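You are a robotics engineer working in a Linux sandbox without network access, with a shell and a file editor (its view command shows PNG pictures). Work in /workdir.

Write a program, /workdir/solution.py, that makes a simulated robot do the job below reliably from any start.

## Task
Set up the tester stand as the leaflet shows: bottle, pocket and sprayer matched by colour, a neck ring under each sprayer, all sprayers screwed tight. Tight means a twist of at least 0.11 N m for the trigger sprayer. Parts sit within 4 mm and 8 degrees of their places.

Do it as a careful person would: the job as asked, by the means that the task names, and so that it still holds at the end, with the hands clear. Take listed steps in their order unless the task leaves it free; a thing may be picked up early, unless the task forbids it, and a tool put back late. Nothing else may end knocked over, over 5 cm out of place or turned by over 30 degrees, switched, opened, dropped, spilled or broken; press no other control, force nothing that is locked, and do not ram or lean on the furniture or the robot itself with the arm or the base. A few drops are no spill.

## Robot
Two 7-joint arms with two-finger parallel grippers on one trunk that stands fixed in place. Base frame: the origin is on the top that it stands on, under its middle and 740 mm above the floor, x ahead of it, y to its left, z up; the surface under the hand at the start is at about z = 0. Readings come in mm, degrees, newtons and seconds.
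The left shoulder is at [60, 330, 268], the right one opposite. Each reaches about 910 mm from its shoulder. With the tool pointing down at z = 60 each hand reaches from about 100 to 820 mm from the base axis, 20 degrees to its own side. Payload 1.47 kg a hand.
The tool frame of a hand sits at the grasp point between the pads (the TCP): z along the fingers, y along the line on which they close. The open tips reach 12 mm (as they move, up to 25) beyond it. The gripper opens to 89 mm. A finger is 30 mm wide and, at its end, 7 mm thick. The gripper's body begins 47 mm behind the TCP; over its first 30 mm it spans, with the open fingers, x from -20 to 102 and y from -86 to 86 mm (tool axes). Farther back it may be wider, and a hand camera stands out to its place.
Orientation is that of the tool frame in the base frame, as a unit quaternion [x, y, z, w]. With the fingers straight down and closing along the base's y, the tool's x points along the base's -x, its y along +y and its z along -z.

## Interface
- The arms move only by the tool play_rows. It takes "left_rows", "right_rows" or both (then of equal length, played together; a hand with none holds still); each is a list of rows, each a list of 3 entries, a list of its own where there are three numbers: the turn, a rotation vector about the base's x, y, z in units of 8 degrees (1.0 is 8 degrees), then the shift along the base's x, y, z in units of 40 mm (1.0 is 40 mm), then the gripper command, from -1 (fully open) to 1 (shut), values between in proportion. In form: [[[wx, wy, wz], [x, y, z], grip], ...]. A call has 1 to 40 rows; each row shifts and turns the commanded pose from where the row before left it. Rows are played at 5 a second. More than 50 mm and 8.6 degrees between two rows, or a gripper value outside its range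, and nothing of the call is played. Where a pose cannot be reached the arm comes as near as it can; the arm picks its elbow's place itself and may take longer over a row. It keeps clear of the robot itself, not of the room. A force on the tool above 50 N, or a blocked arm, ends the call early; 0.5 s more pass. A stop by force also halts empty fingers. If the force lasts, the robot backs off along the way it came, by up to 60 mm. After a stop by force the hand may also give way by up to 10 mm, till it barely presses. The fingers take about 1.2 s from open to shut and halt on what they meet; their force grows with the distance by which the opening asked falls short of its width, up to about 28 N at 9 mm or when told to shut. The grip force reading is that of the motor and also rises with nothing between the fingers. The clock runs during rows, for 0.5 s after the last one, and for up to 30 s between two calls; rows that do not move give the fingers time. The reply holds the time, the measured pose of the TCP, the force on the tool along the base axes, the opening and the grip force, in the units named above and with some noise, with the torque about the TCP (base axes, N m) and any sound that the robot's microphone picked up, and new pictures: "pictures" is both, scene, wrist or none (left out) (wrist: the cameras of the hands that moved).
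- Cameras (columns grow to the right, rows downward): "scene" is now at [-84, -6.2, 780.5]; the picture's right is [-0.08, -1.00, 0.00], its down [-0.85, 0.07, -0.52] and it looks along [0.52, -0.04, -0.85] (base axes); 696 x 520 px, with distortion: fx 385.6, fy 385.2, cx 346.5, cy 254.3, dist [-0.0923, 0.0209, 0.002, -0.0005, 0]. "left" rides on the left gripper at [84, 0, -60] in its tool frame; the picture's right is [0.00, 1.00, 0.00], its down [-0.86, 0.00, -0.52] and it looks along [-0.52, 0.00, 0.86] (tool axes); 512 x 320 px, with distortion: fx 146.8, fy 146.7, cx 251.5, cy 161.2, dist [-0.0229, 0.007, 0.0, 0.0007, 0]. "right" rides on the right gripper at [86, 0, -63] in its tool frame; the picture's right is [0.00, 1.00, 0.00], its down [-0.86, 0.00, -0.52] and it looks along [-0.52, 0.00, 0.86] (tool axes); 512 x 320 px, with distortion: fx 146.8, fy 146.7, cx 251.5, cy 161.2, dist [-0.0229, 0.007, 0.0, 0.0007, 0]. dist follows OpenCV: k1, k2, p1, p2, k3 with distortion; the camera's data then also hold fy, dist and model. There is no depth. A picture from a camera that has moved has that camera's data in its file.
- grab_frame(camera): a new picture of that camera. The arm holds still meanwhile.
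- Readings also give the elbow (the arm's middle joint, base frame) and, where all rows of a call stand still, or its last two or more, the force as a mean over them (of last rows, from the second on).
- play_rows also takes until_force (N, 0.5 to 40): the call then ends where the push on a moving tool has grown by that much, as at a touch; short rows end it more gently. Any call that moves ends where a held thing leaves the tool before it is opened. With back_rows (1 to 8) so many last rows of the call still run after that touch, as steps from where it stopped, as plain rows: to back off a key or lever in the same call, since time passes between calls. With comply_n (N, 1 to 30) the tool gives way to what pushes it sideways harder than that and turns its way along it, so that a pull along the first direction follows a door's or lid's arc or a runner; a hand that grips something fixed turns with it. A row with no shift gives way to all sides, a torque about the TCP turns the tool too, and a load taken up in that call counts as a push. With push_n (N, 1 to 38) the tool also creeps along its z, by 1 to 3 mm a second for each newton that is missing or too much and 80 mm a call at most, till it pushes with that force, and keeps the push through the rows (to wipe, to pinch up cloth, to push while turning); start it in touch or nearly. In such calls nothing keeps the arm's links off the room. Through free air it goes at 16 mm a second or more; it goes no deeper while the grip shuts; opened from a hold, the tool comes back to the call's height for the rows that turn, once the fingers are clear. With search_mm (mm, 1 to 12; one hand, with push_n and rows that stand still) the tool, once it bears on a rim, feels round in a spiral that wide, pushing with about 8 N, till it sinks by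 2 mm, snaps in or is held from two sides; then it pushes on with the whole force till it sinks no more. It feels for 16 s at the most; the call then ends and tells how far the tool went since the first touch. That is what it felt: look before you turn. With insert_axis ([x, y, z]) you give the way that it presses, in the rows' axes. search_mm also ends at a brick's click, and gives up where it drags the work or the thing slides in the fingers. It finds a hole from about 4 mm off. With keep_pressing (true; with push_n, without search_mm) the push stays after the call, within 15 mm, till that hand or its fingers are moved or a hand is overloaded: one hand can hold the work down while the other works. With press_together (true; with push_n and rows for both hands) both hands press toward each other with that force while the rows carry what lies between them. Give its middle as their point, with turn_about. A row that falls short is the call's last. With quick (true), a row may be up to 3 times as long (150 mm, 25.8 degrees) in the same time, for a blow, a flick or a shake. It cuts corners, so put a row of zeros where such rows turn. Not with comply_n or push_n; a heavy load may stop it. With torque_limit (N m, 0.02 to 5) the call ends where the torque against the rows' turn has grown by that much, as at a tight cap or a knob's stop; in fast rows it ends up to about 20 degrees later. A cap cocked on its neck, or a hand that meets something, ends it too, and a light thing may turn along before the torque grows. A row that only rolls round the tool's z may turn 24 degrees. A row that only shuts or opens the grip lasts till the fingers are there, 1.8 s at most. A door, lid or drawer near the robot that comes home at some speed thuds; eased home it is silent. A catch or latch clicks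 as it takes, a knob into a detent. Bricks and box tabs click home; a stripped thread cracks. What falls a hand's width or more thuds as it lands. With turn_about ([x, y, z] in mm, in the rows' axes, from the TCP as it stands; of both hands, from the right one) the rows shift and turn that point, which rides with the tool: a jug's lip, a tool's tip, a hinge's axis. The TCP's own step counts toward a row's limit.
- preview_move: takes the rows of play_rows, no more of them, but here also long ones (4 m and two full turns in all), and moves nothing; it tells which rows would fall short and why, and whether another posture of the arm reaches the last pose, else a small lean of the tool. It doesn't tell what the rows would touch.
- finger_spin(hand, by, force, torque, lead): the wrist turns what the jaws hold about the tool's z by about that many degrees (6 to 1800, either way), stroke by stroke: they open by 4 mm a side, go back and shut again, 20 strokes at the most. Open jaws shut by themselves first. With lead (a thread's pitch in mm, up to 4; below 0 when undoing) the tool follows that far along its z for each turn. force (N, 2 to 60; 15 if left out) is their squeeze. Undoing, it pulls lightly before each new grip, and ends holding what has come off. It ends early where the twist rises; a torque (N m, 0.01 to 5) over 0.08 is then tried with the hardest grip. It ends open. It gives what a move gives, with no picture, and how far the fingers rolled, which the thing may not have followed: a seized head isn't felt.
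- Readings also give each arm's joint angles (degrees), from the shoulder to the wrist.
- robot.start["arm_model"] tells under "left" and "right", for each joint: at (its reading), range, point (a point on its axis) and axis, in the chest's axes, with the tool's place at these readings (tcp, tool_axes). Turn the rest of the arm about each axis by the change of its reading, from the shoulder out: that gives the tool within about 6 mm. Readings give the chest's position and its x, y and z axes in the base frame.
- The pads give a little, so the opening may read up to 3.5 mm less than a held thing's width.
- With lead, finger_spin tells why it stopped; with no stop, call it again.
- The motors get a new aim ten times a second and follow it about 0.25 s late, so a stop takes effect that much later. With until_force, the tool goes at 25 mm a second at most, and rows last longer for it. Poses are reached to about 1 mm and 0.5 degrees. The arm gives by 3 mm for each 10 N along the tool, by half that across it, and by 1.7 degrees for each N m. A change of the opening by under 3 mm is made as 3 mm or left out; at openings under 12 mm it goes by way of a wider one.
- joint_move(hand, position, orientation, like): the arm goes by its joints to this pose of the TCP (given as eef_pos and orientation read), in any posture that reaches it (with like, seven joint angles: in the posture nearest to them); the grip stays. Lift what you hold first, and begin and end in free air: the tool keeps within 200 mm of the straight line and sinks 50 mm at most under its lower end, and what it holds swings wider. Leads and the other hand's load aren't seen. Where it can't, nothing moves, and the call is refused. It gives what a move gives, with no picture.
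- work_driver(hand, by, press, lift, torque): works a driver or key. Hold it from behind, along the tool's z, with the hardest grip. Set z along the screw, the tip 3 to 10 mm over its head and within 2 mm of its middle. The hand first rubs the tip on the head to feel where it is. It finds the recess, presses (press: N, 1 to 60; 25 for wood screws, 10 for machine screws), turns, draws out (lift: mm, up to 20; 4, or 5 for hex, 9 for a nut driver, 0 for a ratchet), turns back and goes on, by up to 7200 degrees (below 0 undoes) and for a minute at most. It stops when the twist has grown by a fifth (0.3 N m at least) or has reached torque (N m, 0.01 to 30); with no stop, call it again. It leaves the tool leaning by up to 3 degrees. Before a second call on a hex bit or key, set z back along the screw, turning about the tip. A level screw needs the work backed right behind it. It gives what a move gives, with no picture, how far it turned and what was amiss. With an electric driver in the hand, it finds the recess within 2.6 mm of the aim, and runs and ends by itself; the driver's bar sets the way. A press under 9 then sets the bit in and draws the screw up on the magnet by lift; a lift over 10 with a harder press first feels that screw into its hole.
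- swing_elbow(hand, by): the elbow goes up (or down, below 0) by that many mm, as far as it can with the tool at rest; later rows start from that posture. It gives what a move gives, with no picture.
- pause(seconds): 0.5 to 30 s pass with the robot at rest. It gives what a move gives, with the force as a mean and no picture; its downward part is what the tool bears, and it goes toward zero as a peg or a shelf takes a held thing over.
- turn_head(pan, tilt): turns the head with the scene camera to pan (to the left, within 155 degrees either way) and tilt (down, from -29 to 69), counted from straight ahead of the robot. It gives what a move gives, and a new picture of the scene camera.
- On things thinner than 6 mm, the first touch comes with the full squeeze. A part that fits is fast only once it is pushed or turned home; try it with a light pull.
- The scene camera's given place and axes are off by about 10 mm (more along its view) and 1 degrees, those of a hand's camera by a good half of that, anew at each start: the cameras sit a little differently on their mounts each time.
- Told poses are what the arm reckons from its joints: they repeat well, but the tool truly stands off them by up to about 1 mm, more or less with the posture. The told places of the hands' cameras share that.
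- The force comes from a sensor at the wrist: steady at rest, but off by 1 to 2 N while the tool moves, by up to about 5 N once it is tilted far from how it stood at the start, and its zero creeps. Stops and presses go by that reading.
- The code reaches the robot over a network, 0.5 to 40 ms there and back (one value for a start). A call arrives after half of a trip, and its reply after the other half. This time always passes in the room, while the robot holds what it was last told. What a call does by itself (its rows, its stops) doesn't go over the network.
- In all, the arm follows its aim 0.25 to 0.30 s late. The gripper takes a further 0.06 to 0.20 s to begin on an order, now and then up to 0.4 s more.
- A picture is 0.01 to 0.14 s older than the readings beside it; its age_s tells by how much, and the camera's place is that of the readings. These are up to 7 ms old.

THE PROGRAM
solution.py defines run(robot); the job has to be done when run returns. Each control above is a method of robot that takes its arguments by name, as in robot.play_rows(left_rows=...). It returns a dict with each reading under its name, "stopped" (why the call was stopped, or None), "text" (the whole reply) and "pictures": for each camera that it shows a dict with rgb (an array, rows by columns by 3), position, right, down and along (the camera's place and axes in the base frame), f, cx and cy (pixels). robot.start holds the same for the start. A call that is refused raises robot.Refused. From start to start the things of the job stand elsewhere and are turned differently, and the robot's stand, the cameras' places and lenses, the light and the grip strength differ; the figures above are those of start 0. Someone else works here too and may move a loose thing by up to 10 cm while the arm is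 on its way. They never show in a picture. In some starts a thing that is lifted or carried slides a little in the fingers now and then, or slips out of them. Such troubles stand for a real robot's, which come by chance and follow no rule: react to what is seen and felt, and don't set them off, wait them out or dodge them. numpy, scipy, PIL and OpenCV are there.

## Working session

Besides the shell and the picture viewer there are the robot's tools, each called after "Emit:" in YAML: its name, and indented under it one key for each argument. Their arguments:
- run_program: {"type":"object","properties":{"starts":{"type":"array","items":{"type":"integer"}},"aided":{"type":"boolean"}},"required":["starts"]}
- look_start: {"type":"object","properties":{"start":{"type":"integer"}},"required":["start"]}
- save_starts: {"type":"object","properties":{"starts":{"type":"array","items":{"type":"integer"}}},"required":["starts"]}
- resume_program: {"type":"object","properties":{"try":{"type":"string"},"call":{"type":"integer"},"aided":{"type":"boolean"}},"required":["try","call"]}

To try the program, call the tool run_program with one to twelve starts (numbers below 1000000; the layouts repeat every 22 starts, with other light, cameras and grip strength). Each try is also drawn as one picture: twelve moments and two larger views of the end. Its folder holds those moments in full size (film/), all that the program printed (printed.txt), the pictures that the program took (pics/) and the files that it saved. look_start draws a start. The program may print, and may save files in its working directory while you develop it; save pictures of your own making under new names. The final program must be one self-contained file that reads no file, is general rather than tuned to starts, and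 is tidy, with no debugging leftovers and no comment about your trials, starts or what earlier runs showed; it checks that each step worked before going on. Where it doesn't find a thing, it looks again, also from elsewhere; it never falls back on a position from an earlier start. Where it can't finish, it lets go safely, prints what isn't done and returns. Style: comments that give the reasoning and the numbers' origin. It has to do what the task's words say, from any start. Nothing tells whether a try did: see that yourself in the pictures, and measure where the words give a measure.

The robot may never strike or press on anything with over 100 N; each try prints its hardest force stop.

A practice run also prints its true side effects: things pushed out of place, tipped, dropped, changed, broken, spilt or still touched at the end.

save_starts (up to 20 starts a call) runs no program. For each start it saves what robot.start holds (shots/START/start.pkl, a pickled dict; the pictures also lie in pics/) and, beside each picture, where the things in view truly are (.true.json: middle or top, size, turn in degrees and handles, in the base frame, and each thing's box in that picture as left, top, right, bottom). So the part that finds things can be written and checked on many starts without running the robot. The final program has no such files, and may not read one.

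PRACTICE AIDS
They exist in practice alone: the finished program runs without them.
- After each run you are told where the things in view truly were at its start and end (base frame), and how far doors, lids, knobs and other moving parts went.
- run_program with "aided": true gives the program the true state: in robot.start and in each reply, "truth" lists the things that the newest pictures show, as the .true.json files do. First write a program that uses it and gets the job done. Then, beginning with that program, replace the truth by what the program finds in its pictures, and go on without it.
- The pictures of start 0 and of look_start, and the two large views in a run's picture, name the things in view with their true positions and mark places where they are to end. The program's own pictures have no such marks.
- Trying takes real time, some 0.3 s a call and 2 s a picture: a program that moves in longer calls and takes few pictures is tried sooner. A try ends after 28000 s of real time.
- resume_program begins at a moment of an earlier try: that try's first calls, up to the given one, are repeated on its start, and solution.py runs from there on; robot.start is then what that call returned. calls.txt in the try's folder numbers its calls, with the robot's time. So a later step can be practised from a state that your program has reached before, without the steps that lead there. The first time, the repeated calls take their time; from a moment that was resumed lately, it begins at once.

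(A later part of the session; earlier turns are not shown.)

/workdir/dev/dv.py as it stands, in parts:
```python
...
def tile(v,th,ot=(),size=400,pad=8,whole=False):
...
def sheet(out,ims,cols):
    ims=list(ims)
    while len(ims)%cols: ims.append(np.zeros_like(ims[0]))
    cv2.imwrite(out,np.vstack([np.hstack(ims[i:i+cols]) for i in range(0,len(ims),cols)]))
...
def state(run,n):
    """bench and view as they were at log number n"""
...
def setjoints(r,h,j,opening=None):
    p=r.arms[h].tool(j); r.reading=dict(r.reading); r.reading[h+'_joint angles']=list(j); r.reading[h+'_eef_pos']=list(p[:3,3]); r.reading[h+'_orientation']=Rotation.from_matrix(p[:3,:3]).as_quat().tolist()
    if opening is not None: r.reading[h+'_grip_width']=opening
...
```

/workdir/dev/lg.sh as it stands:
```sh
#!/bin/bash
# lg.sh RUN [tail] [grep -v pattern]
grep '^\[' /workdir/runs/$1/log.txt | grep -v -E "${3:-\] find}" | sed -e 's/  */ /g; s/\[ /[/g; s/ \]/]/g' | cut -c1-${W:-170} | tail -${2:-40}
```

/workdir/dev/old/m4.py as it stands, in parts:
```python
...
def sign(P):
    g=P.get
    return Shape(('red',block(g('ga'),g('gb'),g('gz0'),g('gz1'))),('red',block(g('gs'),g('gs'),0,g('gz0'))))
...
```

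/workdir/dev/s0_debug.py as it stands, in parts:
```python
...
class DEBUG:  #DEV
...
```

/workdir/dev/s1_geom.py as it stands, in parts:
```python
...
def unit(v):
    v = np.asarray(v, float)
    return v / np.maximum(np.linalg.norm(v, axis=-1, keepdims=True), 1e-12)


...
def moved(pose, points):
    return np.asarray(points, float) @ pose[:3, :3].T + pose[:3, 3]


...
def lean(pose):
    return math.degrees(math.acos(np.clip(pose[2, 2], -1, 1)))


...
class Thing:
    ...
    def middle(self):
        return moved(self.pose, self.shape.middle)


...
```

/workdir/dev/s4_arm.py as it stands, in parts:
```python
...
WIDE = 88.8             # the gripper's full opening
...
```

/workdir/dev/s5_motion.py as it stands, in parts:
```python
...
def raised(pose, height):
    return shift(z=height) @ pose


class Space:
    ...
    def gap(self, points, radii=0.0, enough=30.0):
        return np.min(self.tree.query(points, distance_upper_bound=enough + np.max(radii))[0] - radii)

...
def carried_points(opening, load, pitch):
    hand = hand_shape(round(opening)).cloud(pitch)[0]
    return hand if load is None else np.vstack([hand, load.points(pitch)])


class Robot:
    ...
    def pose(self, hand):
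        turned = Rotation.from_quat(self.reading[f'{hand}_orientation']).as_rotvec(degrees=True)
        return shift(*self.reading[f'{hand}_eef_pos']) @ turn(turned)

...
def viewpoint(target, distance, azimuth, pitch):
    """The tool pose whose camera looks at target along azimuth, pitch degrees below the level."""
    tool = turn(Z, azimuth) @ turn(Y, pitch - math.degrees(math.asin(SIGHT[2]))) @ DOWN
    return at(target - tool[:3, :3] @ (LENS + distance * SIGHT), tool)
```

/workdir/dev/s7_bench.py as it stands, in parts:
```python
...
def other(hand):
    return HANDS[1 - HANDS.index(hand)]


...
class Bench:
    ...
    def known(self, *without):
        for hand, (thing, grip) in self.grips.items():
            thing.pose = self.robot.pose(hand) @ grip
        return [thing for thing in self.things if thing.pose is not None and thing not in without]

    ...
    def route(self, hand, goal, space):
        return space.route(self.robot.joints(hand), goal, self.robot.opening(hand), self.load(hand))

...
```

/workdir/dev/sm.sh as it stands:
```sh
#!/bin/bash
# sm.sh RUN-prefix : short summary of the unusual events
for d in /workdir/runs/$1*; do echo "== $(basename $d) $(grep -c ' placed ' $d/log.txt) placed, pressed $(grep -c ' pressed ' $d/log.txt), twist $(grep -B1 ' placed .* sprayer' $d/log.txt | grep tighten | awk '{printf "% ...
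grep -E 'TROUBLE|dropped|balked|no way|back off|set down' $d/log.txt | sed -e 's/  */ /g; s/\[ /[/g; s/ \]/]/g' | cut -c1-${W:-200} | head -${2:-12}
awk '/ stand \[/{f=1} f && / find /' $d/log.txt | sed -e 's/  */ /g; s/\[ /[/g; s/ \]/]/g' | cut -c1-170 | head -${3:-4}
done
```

Emit:
run_program:
  starts: [16,18,19,20]
  aided: true

```text
start 16: the program ran to its end; ended at 1356 s after 743 calls; force stops 0; side effects: none; picture: runs/030_start16/film.png
truly, at the start (base frame, mm): spray bottle middle [352.0, 191.0, 80.0], turned -171.0 degrees; neck ring middle [334.0, -124.0, 9.0], turned 127.0 degrees; spray bottle middle [495.0, 407.0, 80.0], turned -1.0 degrees; neck ring middle [320.0, -236.0, 9.0], turned -75.0 degrees; spray bottle middle [466.0, 319.0, 80.0], turned -130.0 degrees; neck ring middle [118.0, -236.0, 9.0], turned 11.0 degrees; spray bottle middle [239.0, 337.0, 80.0], turned -1.0 degrees; neck ring middle [304.0, -402.0, 9.0], turned -10.0 degrees; square post middle [249.0, 150.0, 8.0], turned -103.0 degrees; tester sign middle [454.0, 470.0, 45.0], turned -179.0 degrees; trigger sprayer middle [422.0, -280.0, 96.0], turned -90.0 degrees; trigger sprayer middle [422.0, -160.0, 96.0], turned -90.0 degrees; trigger sprayer middle [409.0, -358.0, 18.0], turned -135.0 degrees; trigger sprayer middle [422.0, -220.0, 96.0], turned -90.0 degrees
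truly, at the end (base frame, mm): spray bottle middle [459.0, 108.0, 118.0], turned -90.0 degrees; neck ring middle [460.0, 108.0, 173.0], turned 34.0 degrees; spray bottle middle [458.0, -8.0, 118.0], turned -92.0 degrees; neck ring middle [458.0, -8.0, 173.0], turned -136.0 degrees; spray bottle middle [342.0, 108.0, 88.0], turned -92.0 degrees; neck ring middle [343.0, 107.0, 143.0], turned 15.0 degrees; spray bottle middle [342.0, -8.0, 88.0], turned -93.0 degrees; neck ring middle [342.0, -8.0, 143.0], turned 37.0 degrees; square post middle [249.0, 150.0, 8.0], turned -103.0 degrees; tester sign middle [454.0, 470.0, 45.0], turned -179.0 degrees; trigger sprayer middle [823.0, -174.0, 78.0], turned 98.0 degrees; trigger sprayer middle [450.0, -9.0, 158.0], turned -89.0 degrees; trigger sprayer middle [334.0, 108.0, 128.0], turned -92.0 degrees; trigger sprayer middle [334.0, -8.0, 128.0], turned -87.0 degrees
Stopped: the tube missed the bottle's mouth. Not done: the blue sprayer tight on its bottle; the post in its socket; the sign on the post.

start 18: the program ran to its end; ended at 1498 s after 838 calls; force stops 0; side effects: none; picture: runs/030_start18/film.png
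truly, at the start (base frame, mm): spray bottle middle [384.0, 143.0, 80.0], turned -26.0 degrees; neck ring middle [226.0, -295.0, 9.0], turned 173.0 degrees; spray bottle middle [324.0, 435.0, 80.0], turned -62.0 degrees; neck ring middle [293.0, -369.0, 9.0], turned 10.0 degrees; spray bottle middle [479.0, 225.0, 80.0], turned 136.0 degrees; neck ring middle [176.0, -424.0, 9.0], turned -80.0 degrees; spray bottle middle [311.0, 237.0, 80.0], turned 123.0 degrees; neck ring middle [304.0, -550.0, 9.0], turned -91.0 degrees; square post middle [224.0, -62.0, 8.0], turned -86.0 degrees; tester sign middle [82.0, 202.0, 45.0], turned 51.0 degrees; trigger sprayer middle [422.0, -380.0, 96.0], turned -90.0 degrees; trigger sprayer middle [356.0, -199.0, 17.0], turned -95.0 degrees; trigger sprayer middle [422.0, -440.0, 96.0], turned -90.0 degrees; trigger sprayer middle [422.0, -320.0, 96.0], turned -90.0 degrees
truly, at the end (base frame, mm): spray bottle middle [458.0, 8.0, 118.0], turned -93.0 degrees; neck ring middle [458.0, 8.0, 173.0], turned -148.0 degrees; spray bottle middle [458.0, -108.0, 118.0], turned -93.0 degrees; neck ring middle [457.0, -108.0, 173.0], turned 107.0 degrees; spray bottle middle [342.0, 8.0, 88.0], turned 87.0 degrees; neck ring middle [342.0, 8.0, 143.0], turned 4.0 degrees; spray bottle middle [342.0, -108.0, 88.0], turned 87.0 degrees; neck ring middle [341.0, -108.0, 143.0], turned -4.0 degrees; square post middle [400.0, -50.0, 133.0], turned -90.0 degrees; tester sign middle [82.0, 202.0, 45.0], turned 51.0 degrees; trigger sprayer middle [450.0, 8.0, 158.0], turned -85.0 degrees; trigger sprayer middle [450.0, -108.0, 158.0], turned -90.0 degrees; trigger sprayer middle [334.0, 10.0, 128.0], turned -103.0 degrees; trigger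 sprayer middle [334.0, -108.0, 128.0], turned -87.0 degrees
Stopped: no hand can get at the sign. Not done: the sign on the post.

start 19: the program ran to its end; ended at 1230 s after 697 calls; force stops 0; side effects: ts sprayer green on the floor; picture: runs/030_start19/film.png
truly, at the start (base frame, mm): spray bottle middle [202.0, 363.0, 80.0], turned 122.0 degrees; neck ring middle [221.0, -63.0, 9.0], turned 174.0 degrees; spray bottle middle [365.0, 513.0, 80.0], turned 154.0 degrees; neck ring middle [266.0, -175.0, 9.0], turned 140.0 degrees; spray bottle middle [348.0, 335.0, 80.0], turned 10.0 degrees; neck ring middle [111.0, -99.0, 9.0], turned -71.0 degrees; spray bottle middle [393.0, 418.0, 80.0], turned -68.0 degrees; neck ring middle [141.0, -222.0, 9.0], turned -175.0 degrees; square post middle [169.0, 80.0, 8.0], turned -96.0 degrees; trigger sprayer middle [372.0, -230.0, 96.0], turned -90.0 degrees; trigger sprayer middle [390.0, -44.0, 23.0], turned -24.0 degrees; trigger sprayer middle [334.0, -322.0, 18.0], turned -93.0 degrees; trigger sprayer middle [372.0, -170.0, 96.0], turned -90.0 degrees; leaflet middle [587.0, 550.0, 133.0], turned -89.0 degrees
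truly, at the end (base frame, mm): spray bottle middle [408.0, 157.0, 118.0], turned 90.0 degrees; neck ring middle [407.0, 158.0, 173.0], turned -106.0 degrees; spray bottle middle [408.0, 42.0, 118.0], turned 92.0 degrees; neck ring middle [408.0, 43.0, 173.0], turned 151.0 degrees; spray bottle middle [292.0, 158.0, 88.0], turned -91.0 degrees; neck ring middle [293.0, 158.0, 143.0], turned -67.0 degrees; spray bottle middle [292.0, 42.0, 88.0], turned -93.0 degrees; neck ring middle [292.0, 42.0, 143.0], turned -166.0 degrees; square post middle [169.0, 80.0, 8.0], turned -96.0 degrees; tester sign middle [96.0, 509.0, 45.0], turned -75.0 degrees; trigger sprayer middle [372.0, -230.0, 96.0], turned -90.0 degrees; trigger sprayer middle [-52.0, -264.0, -722.0], turned -79.0 degrees; trigger sprayer middle [284.0, 158.0, 128.0], turned -87.0 degrees; trigger sprayer middle [284.0, 42.0, 128.0], turned -89.0 degrees
Stopped: the tube missed the bottle's mouth. Not done: the green sprayer tight on its bottle; the blue sprayer tight on its bottle; the post in its socket; the sign on the post.

start 20: the program ran to its end; ended at 1498 s after 844 calls; force stops 0; side effects: none; picture: runs/030_start20/film.png
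truly, at the start (base frame, mm): spray bottle middle [403.0, 251.0, 80.0], turned 62.0 degrees; neck ring middle [234.0, -126.0, 9.0], turned 41.0 degrees; spray bottle middle [350.0, 547.0, 80.0], turned 48.0 degrees; neck ring middle [253.0, -256.0, 9.0], turned 77.0 degrees; spray bottle middle [326.0, 266.0, 80.0], turned -100.0 degrees; neck ring middle [322.0, -137.0, 9.0], turned -58.0 degrees; spray bottle middle [310.0, 386.0, 80.0], turned 47.0 degrees; neck ring middle [146.0, -267.0, 9.0], turned -51.0 degrees; square post middle [228.0, 60.0, 8.0], turned -101.0 degrees; tester sign middle [494.0, 357.0, 45.0], turned -93.0 degrees; trigger sprayer middle [422.0, -280.0, 96.0], turned -90.0 degrees; trigger sprayer middle [449.0, -116.0, 18.0], turned 163.0 degrees; trigger sprayer middle [415.0, -424.0, 15.0], turned -131.0 degrees; trigger sprayer middle [422.0, -220.0, 96.0], turned -90.0 degrees
truly, at the end (base frame, mm): spray bottle middle [458.0, 108.0, 118.0], turned 87.0 degrees; neck ring middle [459.0, -9.0, 173.0], turned 1.0 degrees; spray bottle middle [458.0, -8.0, 118.0], turned 88.0 degrees; neck ring middle [342.0, 108.0, 143.0], turned 96.0 degrees; spray bottle middle [342.0, 108.0, 88.0], turned -93.0 degrees; neck ring middle [459.0, 107.0, 173.0], turned -64.0 degrees; spray bottle middle [342.0, -8.0, 88.0], turned -93.0 degrees; neck ring middle [342.0, -8.0, 143.0], turned -43.0 degrees; square post middle [400.0, 50.0, 133.0], turned -90.0 degrees; tester sign middle [400.0, 50.0, 283.0], turned 90.0 degrees; trigger sprayer middle [450.0, 108.0, 158.0], turned -90.0 degrees; trigger sprayer middle [450.0, -8.0, 158.0], turned -89.0 degrees; trigger sprayer middle [334.0, 107.0, 128.0], turned -88.0 degrees; trigger sprayer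 middle [334.0, -8.0, 128.0], turned -90.0 degrees
```

```bash
cd /workdir/dev; ./sm.sh 030 14 8; echo; W=190 ./lg.sh 030_start16 60 'xxxx' | head -45
```

```text
== 030_start16 11 placed, pressed 4, twist 1074/0.16 1079/0.19 1076/0.16  [ 73 1441s] 
[43 759s] set down red sprayer [206.8 -55. 16.3] lean 92
[47 868s] TROUBLE the red sprayer tight on its bottle - the tube missed the bottle's mouth t 792.40
[57 1284s] TROUBLE the blue sprayer tight on its bottle - the tube missed the bottle's mouth t 1196.50
[59 1295s] TROUBLE the blue sprayer tight on its bottle - the tube missed the bottle's mouth t 1206.70
[60 1300s] set down blue sprayer [430.9 -339.3 122.5] lean 0
[62 1327s] TROUBLE the blue sprayer tight on its bottle - the tube missed the bottle's mouth t 1234.70
[64 1341s] TROUBLE the blue sprayer tight on its bottle - the tube missed the bottle's mouth t 1246.80
[65 1346s] set down blue sprayer [430. -219.3 122.5] lean 0
[66 1367s] TROUBLE the blue sprayer tight on its bottle - the tube missed the bottle's mouth t 1271.20
[68 1382s] TROUBLE the blue sprayer tight on its bottle - the tube missed the bottle's mouth t 1283.30
[69 1387s] set down blue sprayer [430. -219.3 122.5] lean 0
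[70 1414s] TROUBLE the blue sprayer tight on its bottle - the tube missed the bottle's mouth t 1313.70
[72 1430s] TROUBLE the blue sprayer tight on its bottle - the tube missed the bottle's mouth t 1325.80
[73 1434s] set down blue sprayer [429.5 -159.3 122.5] lean 0
== 030_start18 13 placed, pressed 6, twist 1074/0.16 1090/0.17 1076/0.17 1071/0.16  [ 79 1600s] 
[47 764s] TROUBLE the red sprayer tight on its bottle - the tube missed the bottle's mouth t 708.70
[49 776s] TROUBLE the red sprayer tight on its bottle - the tube missed the bottle's mouth t 720.00
[50 780s] set down red sprayer [433.4 -440.1 122.5] lean 0
[51 801s] TROUBLE the red sprayer tight on its bottle - the tube missed the bottle's mouth t 745.40
[72 1541s] TROUBLE the sign on the post - no hand can get at the sign t 1442.10
[73 1549s] TROUBLE the sign on the post - no hand can get at the sign t 1447.30
[74 1557s] TROUBLE the sign on the post - no hand can get at the sign t 1453.70
[75 1565s] TROUBLE the sign on the post - no hand can get at the sign t 1460.40
[76 1574s] TROUBLE the sign on the post - no hand can get at the sign t 1466.30
[77 1582s] TROUBLE the sign on the post - no hand can get at the sign t 1473.00
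[78 1591s] TROUBLE the sign on the post - no hand can get at the sign t 1479.70
[79 1600s] TROUBLE the sign on the post - no hand can get at the sign t 1487.10
== 030_start19 10 placed, pressed 5, twist 1076/0.16 1074/0.17  [ 83 1310s] 
[41 456s] TROUBLE a ring on the green bottle - the right hand did not get hold of the ring t 407.70
[42 459s] back off right [-53.1 -11. 44.2] 0.62
[68 1188s] TROUBLE the green sprayer tight on its bottle - the tube missed the bottle's mouth t 1086.70
[70 1199s] TROUBLE the green sprayer tight on its bottle - the tube missed the bottle's mouth t 1098.20
[71 1203s] set down green sprayer [379.3 -170.2 122.5] lean 0
[72 1221s] TROUBLE the green sprayer tight on its bottle - the tube missed the bottle's mouth t 1124.90
[74 1232s] TROUBLE the green sprayer tight on its bottle - the tube missed the bottle's mouth t 1135.20
[75 1236s] set down green sprayer [379.3 -170.2 122.5] lean 0
[76 1253s] TROUBLE the green sprayer tight on its bottle - the tube missed the bottle's mouth t 1157.50
[78 1265s] TROUBLE the green sprayer tight on its bottle - the tube missed the bottle's mouth t 1168.80
[79 1269s] set down green sprayer [379.2 -110.2 122.5] lean 0
[80 1292s] TROUBLE the green sprayer tight on its bottle - the tube missed the bottle's mouth t 1197.30
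[82 1306s] TROUBLE the green sprayer tight on its bottle - the tube missed the bottle's mouth t 1208.70
[83 1310s] set down green sprayer [379.2 -110.2 122.5] lean 0
[18 189s] find green bottle [399.8 351.6 79.7] lean 0 [0. 0. 0. 0. 0. 0. 0. 0. 0. 0.] off [51.8 16.6 -0.3]
[21 206s] find green bottle [425.8 -2.9 32.] lean 91 [0. 0. 0. 0.05 0. 0. 0. 0. 0. 0.] off [77.8 -337.9 -48.]
[24 221s] find green bottle [365.9 513.9 79.8] lean 0 [0.45 0.6 0.61 0.12 0.12 0.11 0.61 0.39 0.09 0.13] off [0.9 0.9 -0.2]
[43 467s] find ring [248.8 -94.7 9.] lean 0 [0.73 0.] off [-0.2 0.3 -0.]
== 030_start20 14 placed, pressed 3, twist 1076/0.17 1074/0.17 1076/0.19 1076/0.18  [ 76 1580s] 
[22 274s] TROUBLE the green bottle in its pocket - the left hand was stopped (left hand): the held thing left the tool; the commanded pose is now the measured one t 227.10
[23 278s] dropped [423.3 478. 346.6] [([403.0, 251.0, 80.0], 0), ([280.0, 609.0, 32.0], 90), ([342.0, 108.0, 88.0], 0), ([342.0, -8.0, 88.0], 0)]
[27 316s] no way left [461.9 -14.8 241.7]
[27 317s] back off left [25.7 10.2 64.3] 0.23
[27 321s] no way left [461.9 -14.8 241.7]
[27 321s] back off left [37.6 55.2 21.] 0.01
[27 326s] no way left [461.9 -14.8 241.7]
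[27 326s] back off left [-59.1 -13.6 34.9] 0.29
[27 331s] no way left [461.9 -14.8 241.7]
[27 332s] back off left [-11.8 -62.5 29.3] 0.14
[27 336s] TROUBLE the green bottle in its pocket - the left hand has no free way to where it is needed t 291.80
[28 342s] set down green bottle [140. 0. 0.] lean 0
[26 290s] find green bottle [280.3 609. 31.8] lean 90 [0.83 0.83 0.48 0.36 0.83 0.53 0.34 0.23 0.28 0.24 0. 0.14] off [0.3 0. -0.2]

[53 1126s] lowered [0.57 0.28 0.07] [-0.8 0.4 1.3]
[53 1132s] engaged [459.7 -9.2 193.5] -4.28 -0.01
[53 1137s] stroke 120.32 [-0.2 0.6 53.4] [-2.5 -0.1 3.2] 0.02 162.90 25.90 
[53 1154s] stroke 300.37 [-1.5 -0.2 53.9] [-0.8 1.5 2.9] -0.02 163.40 25.90 
[53 1170s] stroke 480.63 [0.1 -0.4 54.] [-2.7 1.1 3.8] 0.01 163.10 25.90 
[53 1185s] stroke 660.83 [-1. -0.4 53.6] [-1.7 1.2 4.5] 0.01 163.60 25.90 
[53 1201s] stroke 840.94 [0.2 -0.4 54.] [-2.5 1.5 4.7] 0.02 163.90 25.90 
[53 1214s] stroke 1020.94 [-0.1 1.6 54.] [-1.3 0.4 4.6] 0.00 164.40 25.90 
[53 1222s] stroke 1049.72 [0.4 0.3 53.9] [-1.8 0.4 4.1] 0.01 14.00 25.90 
[53 1222s] tighten 1049.72 0.01 26.00
[53 1223s] tighten 1056.96 0.03 18.76
[53 1225s] tighten 1063.90 0.06 11.82
[53 1232s] tighten 1070.92 0.12 4.80
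[53 1239s] tighten 1073.21 0.15 2.51
[53 1245s] tighten 1075.50 0.16 0.22
[54 1248s] placed green sprayer [-0.72 0.75 -0.01] [-0.11 -0.07 0.42] 0.72 off [0.6 0.5 -0.4] t 1161.20
[54 1253s] pick blue sprayer right [430.5 -279.9 176.3] tilt 0 48 0.00
[55 1258s] see blue sprayer [0.73 0.01 -0.] 0.79 off [0.8 -0. -0.5]
[55 1263s] gripped blue sprayer 25.90 [-0.4 0. 0.7] [-0.01 -0.05 0.65]
[56 1277s] held blue sprayer [0.2 -0.2 6.] [0.25 0.05 -0.06] 0.56 17 off [-3.1 0.3 5.] off [-2.9 0.6 -1.1]
[56 1277s] line up blue bottle [-0.08 0.73 0.01] 0.59 miss 6.00 off [-0.9 -0.6 -0.2]
[57 1280s] held blue sprayer [-0.1 -0.24 0.03] [0.23 -0.31 -0.03] 0.64 1 off [-3.1 1.1 -1.6] off [-3.3 1.5 -1.6]
[57 1280s] line up blue bottle [-0.31 1.01 0.01] 0.54 miss 1.18 off [-1.1 -0.3 -0.2]
[57 1283s] lowered [0. 0. 91.1] [-0.5 0.1 1.]
[57 1284s] TROUBLE the blue sprayer tight on its bottle - the tube missed the bottle's mouth t 1196.50
[59 1290s] held blue sprayer [0.01 -0.08 0.13] [0.11 -0.05 -0.01] 0.64 1 off [-3.3 1.1 -0.9] off [-3.3 1.3 -1.]
[59 1290s] line up blue bottle [-0.22 1.01 0.01] 0.56 miss 1.53 off [-1. -0.3 -0.2]
[59 1294s] lowered [-0.2 0.2 90.9] [-0.6 0. 0.9]
[59 1295s] TROUBLE the blue sprayer tight on its bottle - the tube missed the bottle's mouth t 1206.70
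[60 1300s] set down blue sprayer [430.9 -339.3 122.5] lean 0
[61 1317s] held blue sprayer [-0.3 0. 5.5] [0.01 0.02 0.03] 0.56 17 off [-6.1 1.9 2.8] off [-6.3 1.8 -2.7]
[61 1317s] line up blue bottle [-0.4 1.1 0.01] 0.58 miss 6.85 off [-1.2 -0.2 -0.2]
[62 1320s] held blue sprayer [0.1 0.17 -0.3] [-0. 0.13 -0.06] 0.61 1 off [-6.8 1.6 -2.3] off [-6.6 1.5 -2.1]
[62 1320s] line up blue bottle [-0.43 0.7 0.01] 0.54 miss 1.78 off [-1.2 -0.6 -0.2]
[62 1325s] lowered [-0.1 -0.4 73.2] [-0.2 0.1 0.8]
[62 1327s] TROUBLE the blue sprayer tight on its bottle - the tube missed the bottle's mouth t 1234.70
[64 1333s] held blue sprayer [0.15 0.02 -0.04] [0.03 0.16 -0.02] 0.62 1 off [-6.8 1.4 -2.7] off [-6.6 1.3 -2.7]
[64 1333s] line up blue bottle [-0.3 0.62 0.01] 0.50 miss 0.67 off [-1.1 -0.7 -0.2]
[64 1339s] lowered [0.6 -0. 72.9] [-0.7 0.2 0.2]
[64 1341s] TROUBLE the blue sprayer tight on its bottle - the tube missed the bottle's mouth t 1246.80
[65 1346s] set down blue sprayer [430. -219.3 122.5] lean 0
[66 1361s] held blue sprayer [0.1 0.11 -0.3] [0.01 0.06 -0.05] 0.60 1 off [-6.1 2.2 -2.3] off [-6. 2.1 -2.]
[66 1361s] line up blue bottle [-0.08 0.97 0.01] 0.54 miss 2.00 off [-0.9 -0.4 -0.2]
[66 1366s] lowered [-0.2 -0.2 73.2] [-0.7 -0.1 0.8]
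[66 1367s] TROUBLE the blue sprayer tight on its bottle - the tube missed the bottle's mouth t 1271.20
```

View /workdir/runs/030_start16/film.png

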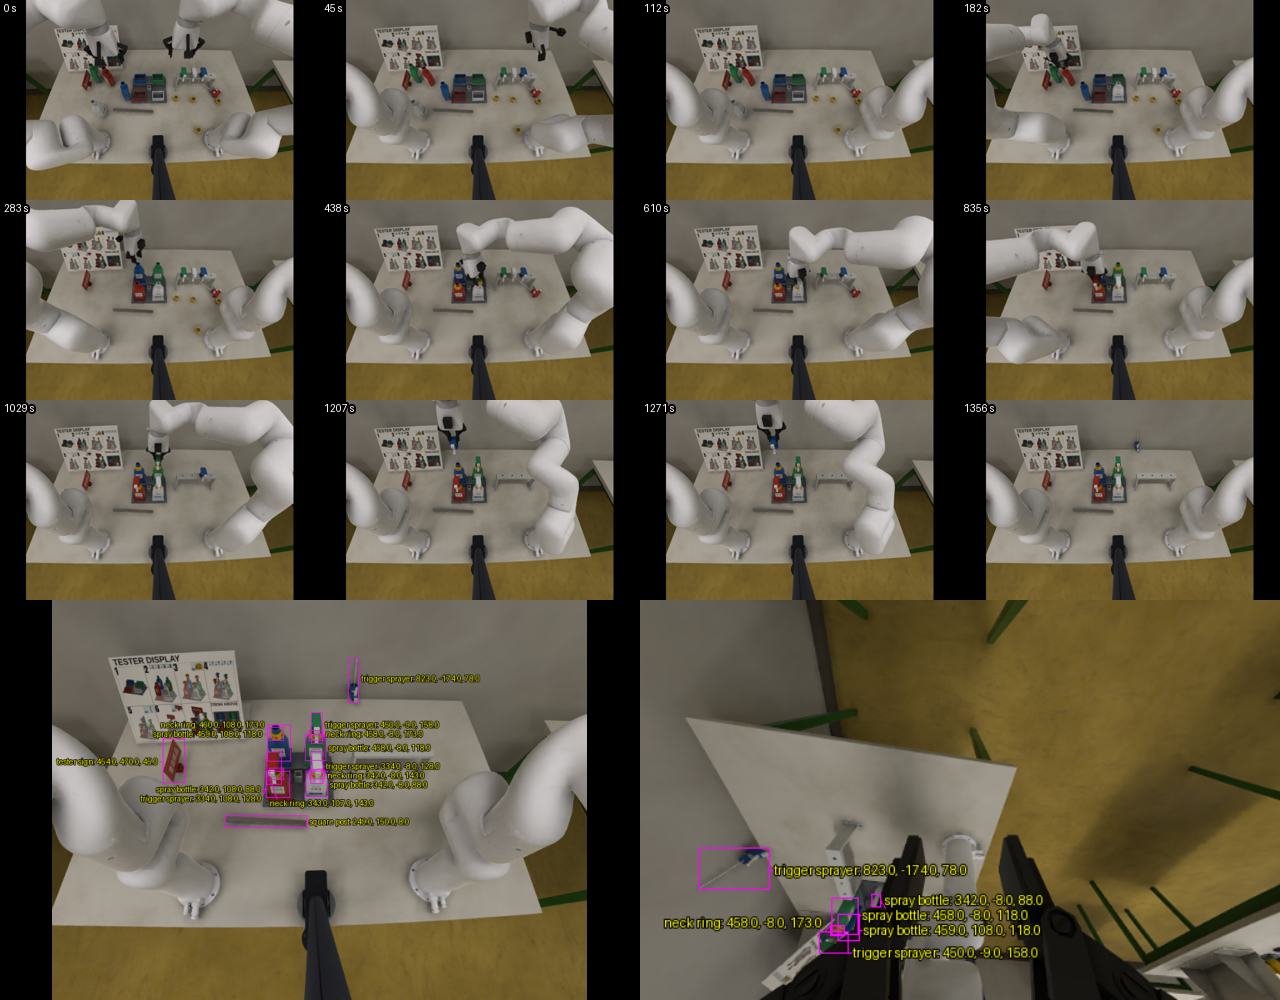

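```bash
cd /workdir/dev; W=190 ./lg.sh 030_start16 16 'xxxx'; tail -22 ../runs/030_start16/calls.txt | cut -c1-150; ls ../runs/030_start16 | grep snap | tail -22 | tr '\n' ' '
```

```text
[66 1367s] TROUBLE the blue sprayer tight on its bottle - the tube missed the bottle's mouth t 1271.20
[68 1374s] held blue sprayer [0.48 -0.17 0.34] [0.08 0.31 0.07] 0.61 1 off [-6. 1.2 -2.2] off [-5.3 1.3 -2.6]
[68 1374s] line up blue bottle [0.27 0.94 0.01] 0.52 miss 2.15 off [-0.5 -0.4 -0.2]
[68 1380s] lowered [0.7 -0.1 73.3] [-0.4 0. 0.5]
[68 1382s] TROUBLE the blue sprayer tight on its bottle - the tube missed the bottle's mouth t 1283.30
[69 1387s] set down blue sprayer [430. -219.3 122.5] lean 0
[70 1407s] held blue sprayer [-0.19 0.1 -0.19] [-0.04 -0.03 0.02] 0.64 1 off [-5.4 2. -3.1] off [-5.6 1.9 -2.9]
[70 1407s] line up blue bottle [0.35 0.85 0.] 0.40 miss 1.52 off [-0.4 -0.5 -0.2]
[70 1412s] lowered [0.6 0.2 73.3] [-0.9 0.1 0.5]
[70 1414s] TROUBLE the blue sprayer tight on its bottle - the tube missed the bottle's mouth t 1313.70
[72 1421s] held blue sprayer [0.46 -0.13 -0.2] [0.07 0.33 0.01] 0.60 1 off [-6.5 2.1 -2.2] off [-5.9 2.2 -2.]
[72 1421s] line up blue bottle [0.49 1.3 0.] 0.45 miss 1.63 off [-0.3 -0. -0.2]
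[72 1428s] lowered [-0.5 -0.6 73.6] [-0.8 0.2 0.2]
[72 1430s] TROUBLE the blue sprayer tight on its bottle - the tube missed the bottle's mouth t 1325.80
[73 1434s] set down blue sprayer [429.5 -159.3 122.5] lean 0
[73 1441s] set down blue sprayer [429.5 -159.3 122.5] lean 0
722 1319.2 s play_rows
723 1319.2 s grab_frame
724 1320.9 s play_rows
725 1322.1 s play_rows
726 1324.2 s play_rows
727 1325.8 s play_rows
728 1325.8 s grab_frame
729 1328.5 s pause
730 1329.6 s play_rows
731 1331.7 s play_rows
732 1333.5 s joint_move
733 1335.6 s play_rows
734 1337.5 s play_rows
735 1339.3 s play_rows
736 1343.6 s joint_move
737 1345.3 s play_rows
738 1347.2 s play_rows
739 1348.3 s play_rows
740 1349.8 s play_rows
741 1351.6 s play_rows
742 1353.9 s joint_move
743 1356.3 s joint_move
snap051_right_pick.pkl snap052_right_place.pkl snap053_right_check.pkl snap054_right_pick.pkl snap055_right_place.pkl snap056_right_place.pkl snap057_scene_trouble.pkl snap058_right_place.pkl snap059_scene_trouble.pkl snap060_right_place.pkl snap061_right_place.pkl snap062_scene_trouble.pkl snap063_right_place.pkl snap064_scene_trouble.pkl snap065_right_place.pkl snap066_scene_trouble.pkl snap067_right_place.pkl snap068_scene_trouble.pkl snap069_right_place.pkl snap070_scene_trouble.pkl snap071_right_place.pkl snap072_scene_trouble.pkl 
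```

```bash
cd /workdir/dev; export OMP_NUM_THREADS=1; for r in 16 18 19; do grep -E 'held .* sprayer' ../runs/030_start$r/log.txt | sed -e 's/  */ /g; s/\[ /[/g; s/ \]/]/g' | head -9 | cut -c1-150; echo; done; python - <<E
from dv import *
def ts(th): return min(((t['centre'],t['tilt']) for t in DEBUG.truth if 'sprayer' in t['name']),key=lambda a:np.linalg.norm(th.middle()-a[0]))
ims=[];im2=[]
for run,n in (('030_start16',57),('030_start16',62),('030_start19',68)):
    r,b,v=state(run,n); h=next(iter(b.grips)); th,grip=b.grips[h]; th.pose=r.pose(h)@grip; print(n,v.cam,ts(th),th.middle(),lean(th.pose))
    ims.append(tile(v,[th],b.known(th),size=480,pad=14))
    r,b,v=state(run,n+1); h=next(iter(b.grips)); th,grip=b.grips[h]; th.pose=r.pose(h)@grip; print(n+1,v.cam,ts(th),th.middle(),lean(th.pose))
    im2.append(tile(v,[th],b.known(th),size=480,pad=14))
sheet('../v/a.png',ims+im2,3)
E
```

```text
[41 503s] held white sprayer [-0.08 0.09 -0.14] [0.12 -0.31 -0.25] 0.74 1 off [-0. -0.1 -0.1] off [-0.3 -0.2 0.1]
[45 841s] held red sprayer [0.14 -0.35 0.72] [-5.1 -0.6 -0.3] 0.73 1 off [-1.5 0.3 -0.5] off [-1.8 1.2 -1.1]
[46 862s] held red sprayer [0.7 0.2 6.1] [-0.02 0.38 0.09] 0.67 3 off [-5.1 0.4 5.] off [-4.2 0.1 -1.1]
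[47 864s] held red sprayer [0.1 -0.04 -0.16] [-0. 0.15 -0.08] 0.69 1 off [-4.3 -0.1 -1.] off [-4.2 -0. -0.9]
[49 874s] held red sprayer [0.14 0.06 -0.23] [0.02 0.2 -0.03] 0.67 1 off [-3.6 -0.5 -0.8] off [-3.4 -0.5 -0.6]
[53 1088s] held green sprayer [-0.17 0.04 0.23] [0.04 -0.19 -0.08] 0.58 17 off [0.6 0.3 0.3] off [0.3 0.2 0.1]
[56 1277s] held blue sprayer [0.2 -0.2 6.] [0.25 0.05 -0.06] 0.56 17 off [-3.1 0.3 5.] off [-2.9 0.6 -1.1]
[57 1280s] held blue sprayer [-0.1 -0.24 0.03] [0.23 -0.31 -0.03] 0.64 1 off [-3.1 1.1 -1.6] off [-3.3 1.5 -1.6]
[59 1290s] held blue sprayer [0.01 -0.08 0.13] [0.11 -0.05 -0.01] 0.64 1 off [-3.3 1.1 -0.9] off [-3.3 1.3 -1.]

[42 531s] held white sprayer [-1.88 -0.24 -0.73] [0.09 -0.6 0.18] 0.67 1 off [3.2 -0.7 0.4] off [1. -0.2 1.2]
[43 533s] held white sprayer [-0.57 -0.05 0.28] [-0.01 0.1 0.07] 0.74 1 off [1.4 -0.1 1.5] off [0.9 -0. 1.2]
[46 757s] held red sprayer [1.9 -0.2 9.9] [0.07 1.09 -0.02] 0.64 4 off [-5.6 0.2 9.5] off [-3.1 0.3 -0.6]
[47 759s] held red sprayer [0.51 -0.1 0.07] [0. 0.52 -0.04] 0.69 1 off [-3.5 0.7 -0.3] off [-2.7 0.7 -0.5]
[49 770s] held red sprayer [0.26 -0.18 -0.01] [0.03 0.38 -0.04] 0.70 1 off [-2.6 0.5 -1.] off [-2.2 0.7 -1.]
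[51 796s] held red sprayer [-0.23 -0.09 -0.14] [0. 0.17 0.03] 0.74 1 off [-2.3 0.2 -1.2] off [-2.5 0.3 -1.]
[53 807s] held red sprayer [0.02 0.05 -0.26] [-0.04 0.28 0.01] 0.71 1 off [-3. 0.2 -0.5] off [-2.8 0.2 -0.2]
[56 1024s] held green sprayer [-0.29 0.28 -0.69] [1.68 -0.14 0.38] 0.80 1 off [0.7 -1.1 -0.4] off [0.3 -1.1 0.1]
[57 1054s] held green sprayer [-0.4 -0.08 -0.48] [0.07 -0.58 -0.02] 0.65 1 off [0.5 -0.9 -0.1] off [-0.1 -0.7 0.5]

[54 606s] held white sprayer [-4.2 -0.3 -0.7] [0.09 -0.51 0.14] 0.57 17 off [2. -0.3 -0.4] off [-2.3 0.4 0.4]
[55 609s] held white sprayer [0.24 -0.2 -0.17] [0.05 -0.14 0.09] 0.68 1 off [-2.2 0.2 0.5] off [-2. 0.4 0.7]
[58 849s] held red sprayer [0.77 0.15 -1.15] [0.23 1.17 0.2] 0.69 1 off [5. 2.5 -2.6] off [5.1 0.8 -1.9]
[59 873s] held red sprayer [-3.5 0.1 0.7] [-0.1 -4.4 -0.] 0.52 17 off [4.8 0.3 1.5] off [-0.7 0.5 1.5]
[60 876s] held red sprayer [-0.36 0.13 0.39] [-0.13 -0.38 0.04] 0.67 1 off [-0.5 0.2 2.2] off [-1. 0. 1.9]
[66 1153s] held green sprayer [0.17 0.98 1.33] [-0.47 0.73 -0.51] 0.71 1 off [0.3 -2.2 0.2] off [-0.8 -2. -0.]
[67 1180s] held green sprayer [-3.8 0. -0.4] [0. -4.4 -0.] 0.49 17 off [-1.1 -0.6 -2.2] off [-6.9 -0.2 -1.1]
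[68 1183s] held green sprayer [0.12 0.09 -0.16] [-0.02 -0.21 -0.04] 0.59 1 off [-6.9 -0.7 -1.5] off [-6.9 -0.8 -1.3]
[70 1194s] held green sprayer [0.11 0.19 0.02] [-0.02 -0.07 -0.02] 0.63 1 off [-6.5 -0.9 -0.9] off [-6.5 -1.1 -0.9]

57 right ([453.0, 107.0, 291.0], 4) [449.9 108.1 289.4] 0.35294734184674953
58 scene ([453.0, 107.0, 291.0], 4) [449.6 108.3 289. ] 0.2588964379880702
62 right ([455.0, 107.0, 292.0], 7) [448.2 108.6 289.7] 0.3809875225730312
63 scene ([456.0, 106.0, 292.0], 7) [449.2 107.5 289.3] 0.14210289621684472
68 left ([405.0, 45.0, 291.0], 3) [398.1  44.3 289.5] 0.3075722004253204
69 scene ([404.0, 45.0, 291.0], 3) [397.1  44.7 289.9] 0.4277866682616614
```

View /workdir/v/a.png

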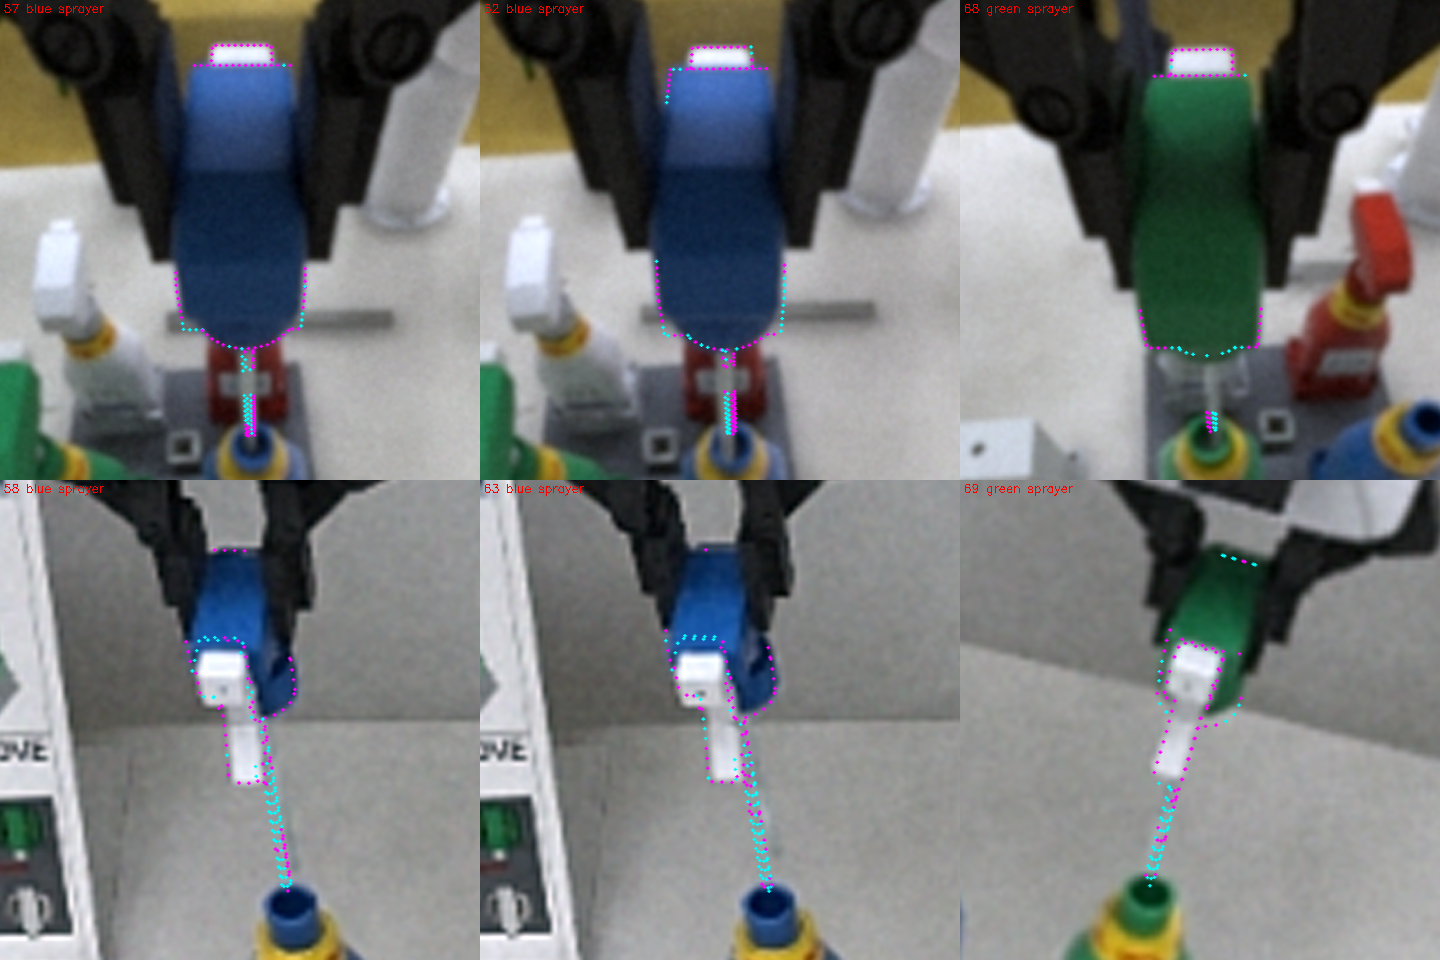

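```bash
cd /workdir/dev; export OMP_NUM_THREADS=1; mkdir -p old/v5; cp s*.py old/v5/; cat > t11.py <<'E'
from dv import *
import sys
def plan(b,hand,spot,distance,azimuth,pitch,floor):
    space, inward = b.space(hand), unit((b.robot.arms[hand].foot - spot) * (1, 1, 0))
    for k,(nearer, swung) in enumerate(((0, 0), (0, 25), (0, -25), (70, 0), (-70, 0), (140, 0), (140, 30), (140, -30))):
        pose = viewpoint(spot + nearer * inward, distance, azimuth + swung, pitch)
        up=max(floor - moved(pose, carried_points(WIDE, None, 10.0))[:, 2].min(), 0); pose = raised(pose, up)
        if b.route(hand, pose, space): return k,round(up),round(min(space.gap(moved(pose,carried_points(WIDE,None,10.)),enough=99),99))
for run in sys.argv[1:]:
    seen=set(); out=[]
    for f in sorted(glob.glob(f'../runs/{run}/snap*_place.pkl')):
        n=int(f.split('snap')[1][:3])+1; r,b,v=state(run,n)
        if not b.grips: continue
        h=next(iter(b.grips)); th=b.grips[h][0]
        if th in seen or b.things.index(th) in seen or th.kind=='ring': continue
        seen.add(b.things.index(th)); b.known(); w=other(h); setjoints(r,w,r.arms[w].parked,WIDE)
        line=r.pose(h)[:3,1]; spot=th.middle(); line=line*np.sign(line@(spot-r.arms[w].foot)); az=math.degrees(math.atan2(line[1],line[0]))
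        t=time.time(); out.append(f'{th.kind[:2]}{h[0]}{az:.0f}:{plan(b,w,spot,230,az,25,265)}'.replace(' ',''))
    print(run,*out)
E
python t11.py 030_start18 030_start20 030_start19 028_start14 028_start15 028_start17 027_start9 027_start12
```

```text
030_start18 bol30:(0,59,36) bol30:(0,59,43) bol90:(0,28,39) bol-0:(0,28,31) spr-94:(0,0,39) spr-94:(0,0,40) spl86:(0,0,41) spr-94:(0,0,39) pol-0:(0,11,51)
030_start20 bol-30:(5,59,40) bol90:(0,59,35) bol45:(0,28,38) bol105:(0,29,38) spr-94:(0,0,40) spl86:(0,0,39) spl86:(0,0,39) spr-94:(0,0,40) por-0:(0,11,53) sil-0:(1,0,39)
030_start19 bol75:(0,60,43) bol-15:(3,59,30) bol60:(0,29,38) bol75:(0,29,27) spr-94:(0,0,39) spl86:(0,0,40) spl86:(0,0,41)
028_start14 bol120:(0,58,42) bol150:(0,59,42) bol60:(0,29,38) bol-30:(6,29,99) spr-94:(0,0,40) spl86:(0,0,40) spr-94:(0,0,40) spl86:(0,0,41) por0:(0,11,51) sil1:(5,0,30)
028_start15 bol-30:None bol135:(0,59,42) bol0:(0,29,39) bol-0:(0,30,33) spl86:(0,0,40) spr-94:(0,0,40) spl86:(0,0,39) spr-94:(0,0,40) pol0:(1,10,50) sil-0:(0,0,35)
028_start17 bol90:(0,59,42) bol30:(1,59,25) bol75:(0,28,39) bol30:(0,29,32) spr-94:(0,0,40) spl86:(0,0,40) spl86:(0,0,40) spl86:(0,0,40) pol90:(0,11,46) sil-0:(5,0,22)
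027_start9 bol135:(0,60,35) bol135:(0,59,43) bol105:(0,28,38) bol75:(0,29,26) spr-94:(0,0,40) spl86:(0,0,39) spl86:(0,0,40) spl86:(0,0,40) pol90:(0,11,47) sil-0:(5,0,23)
027_start12 bol30:(0,59,26) bol45:(0,59,15) bol75:(0,30,38) bol15:(0,29,28) spr-94:(0,0,39) spl86:(0,0,39) spl86:(0,0,40) spl86:(0,0,40) pol90:(0,11,46) sil-0:(3,0,30)
```

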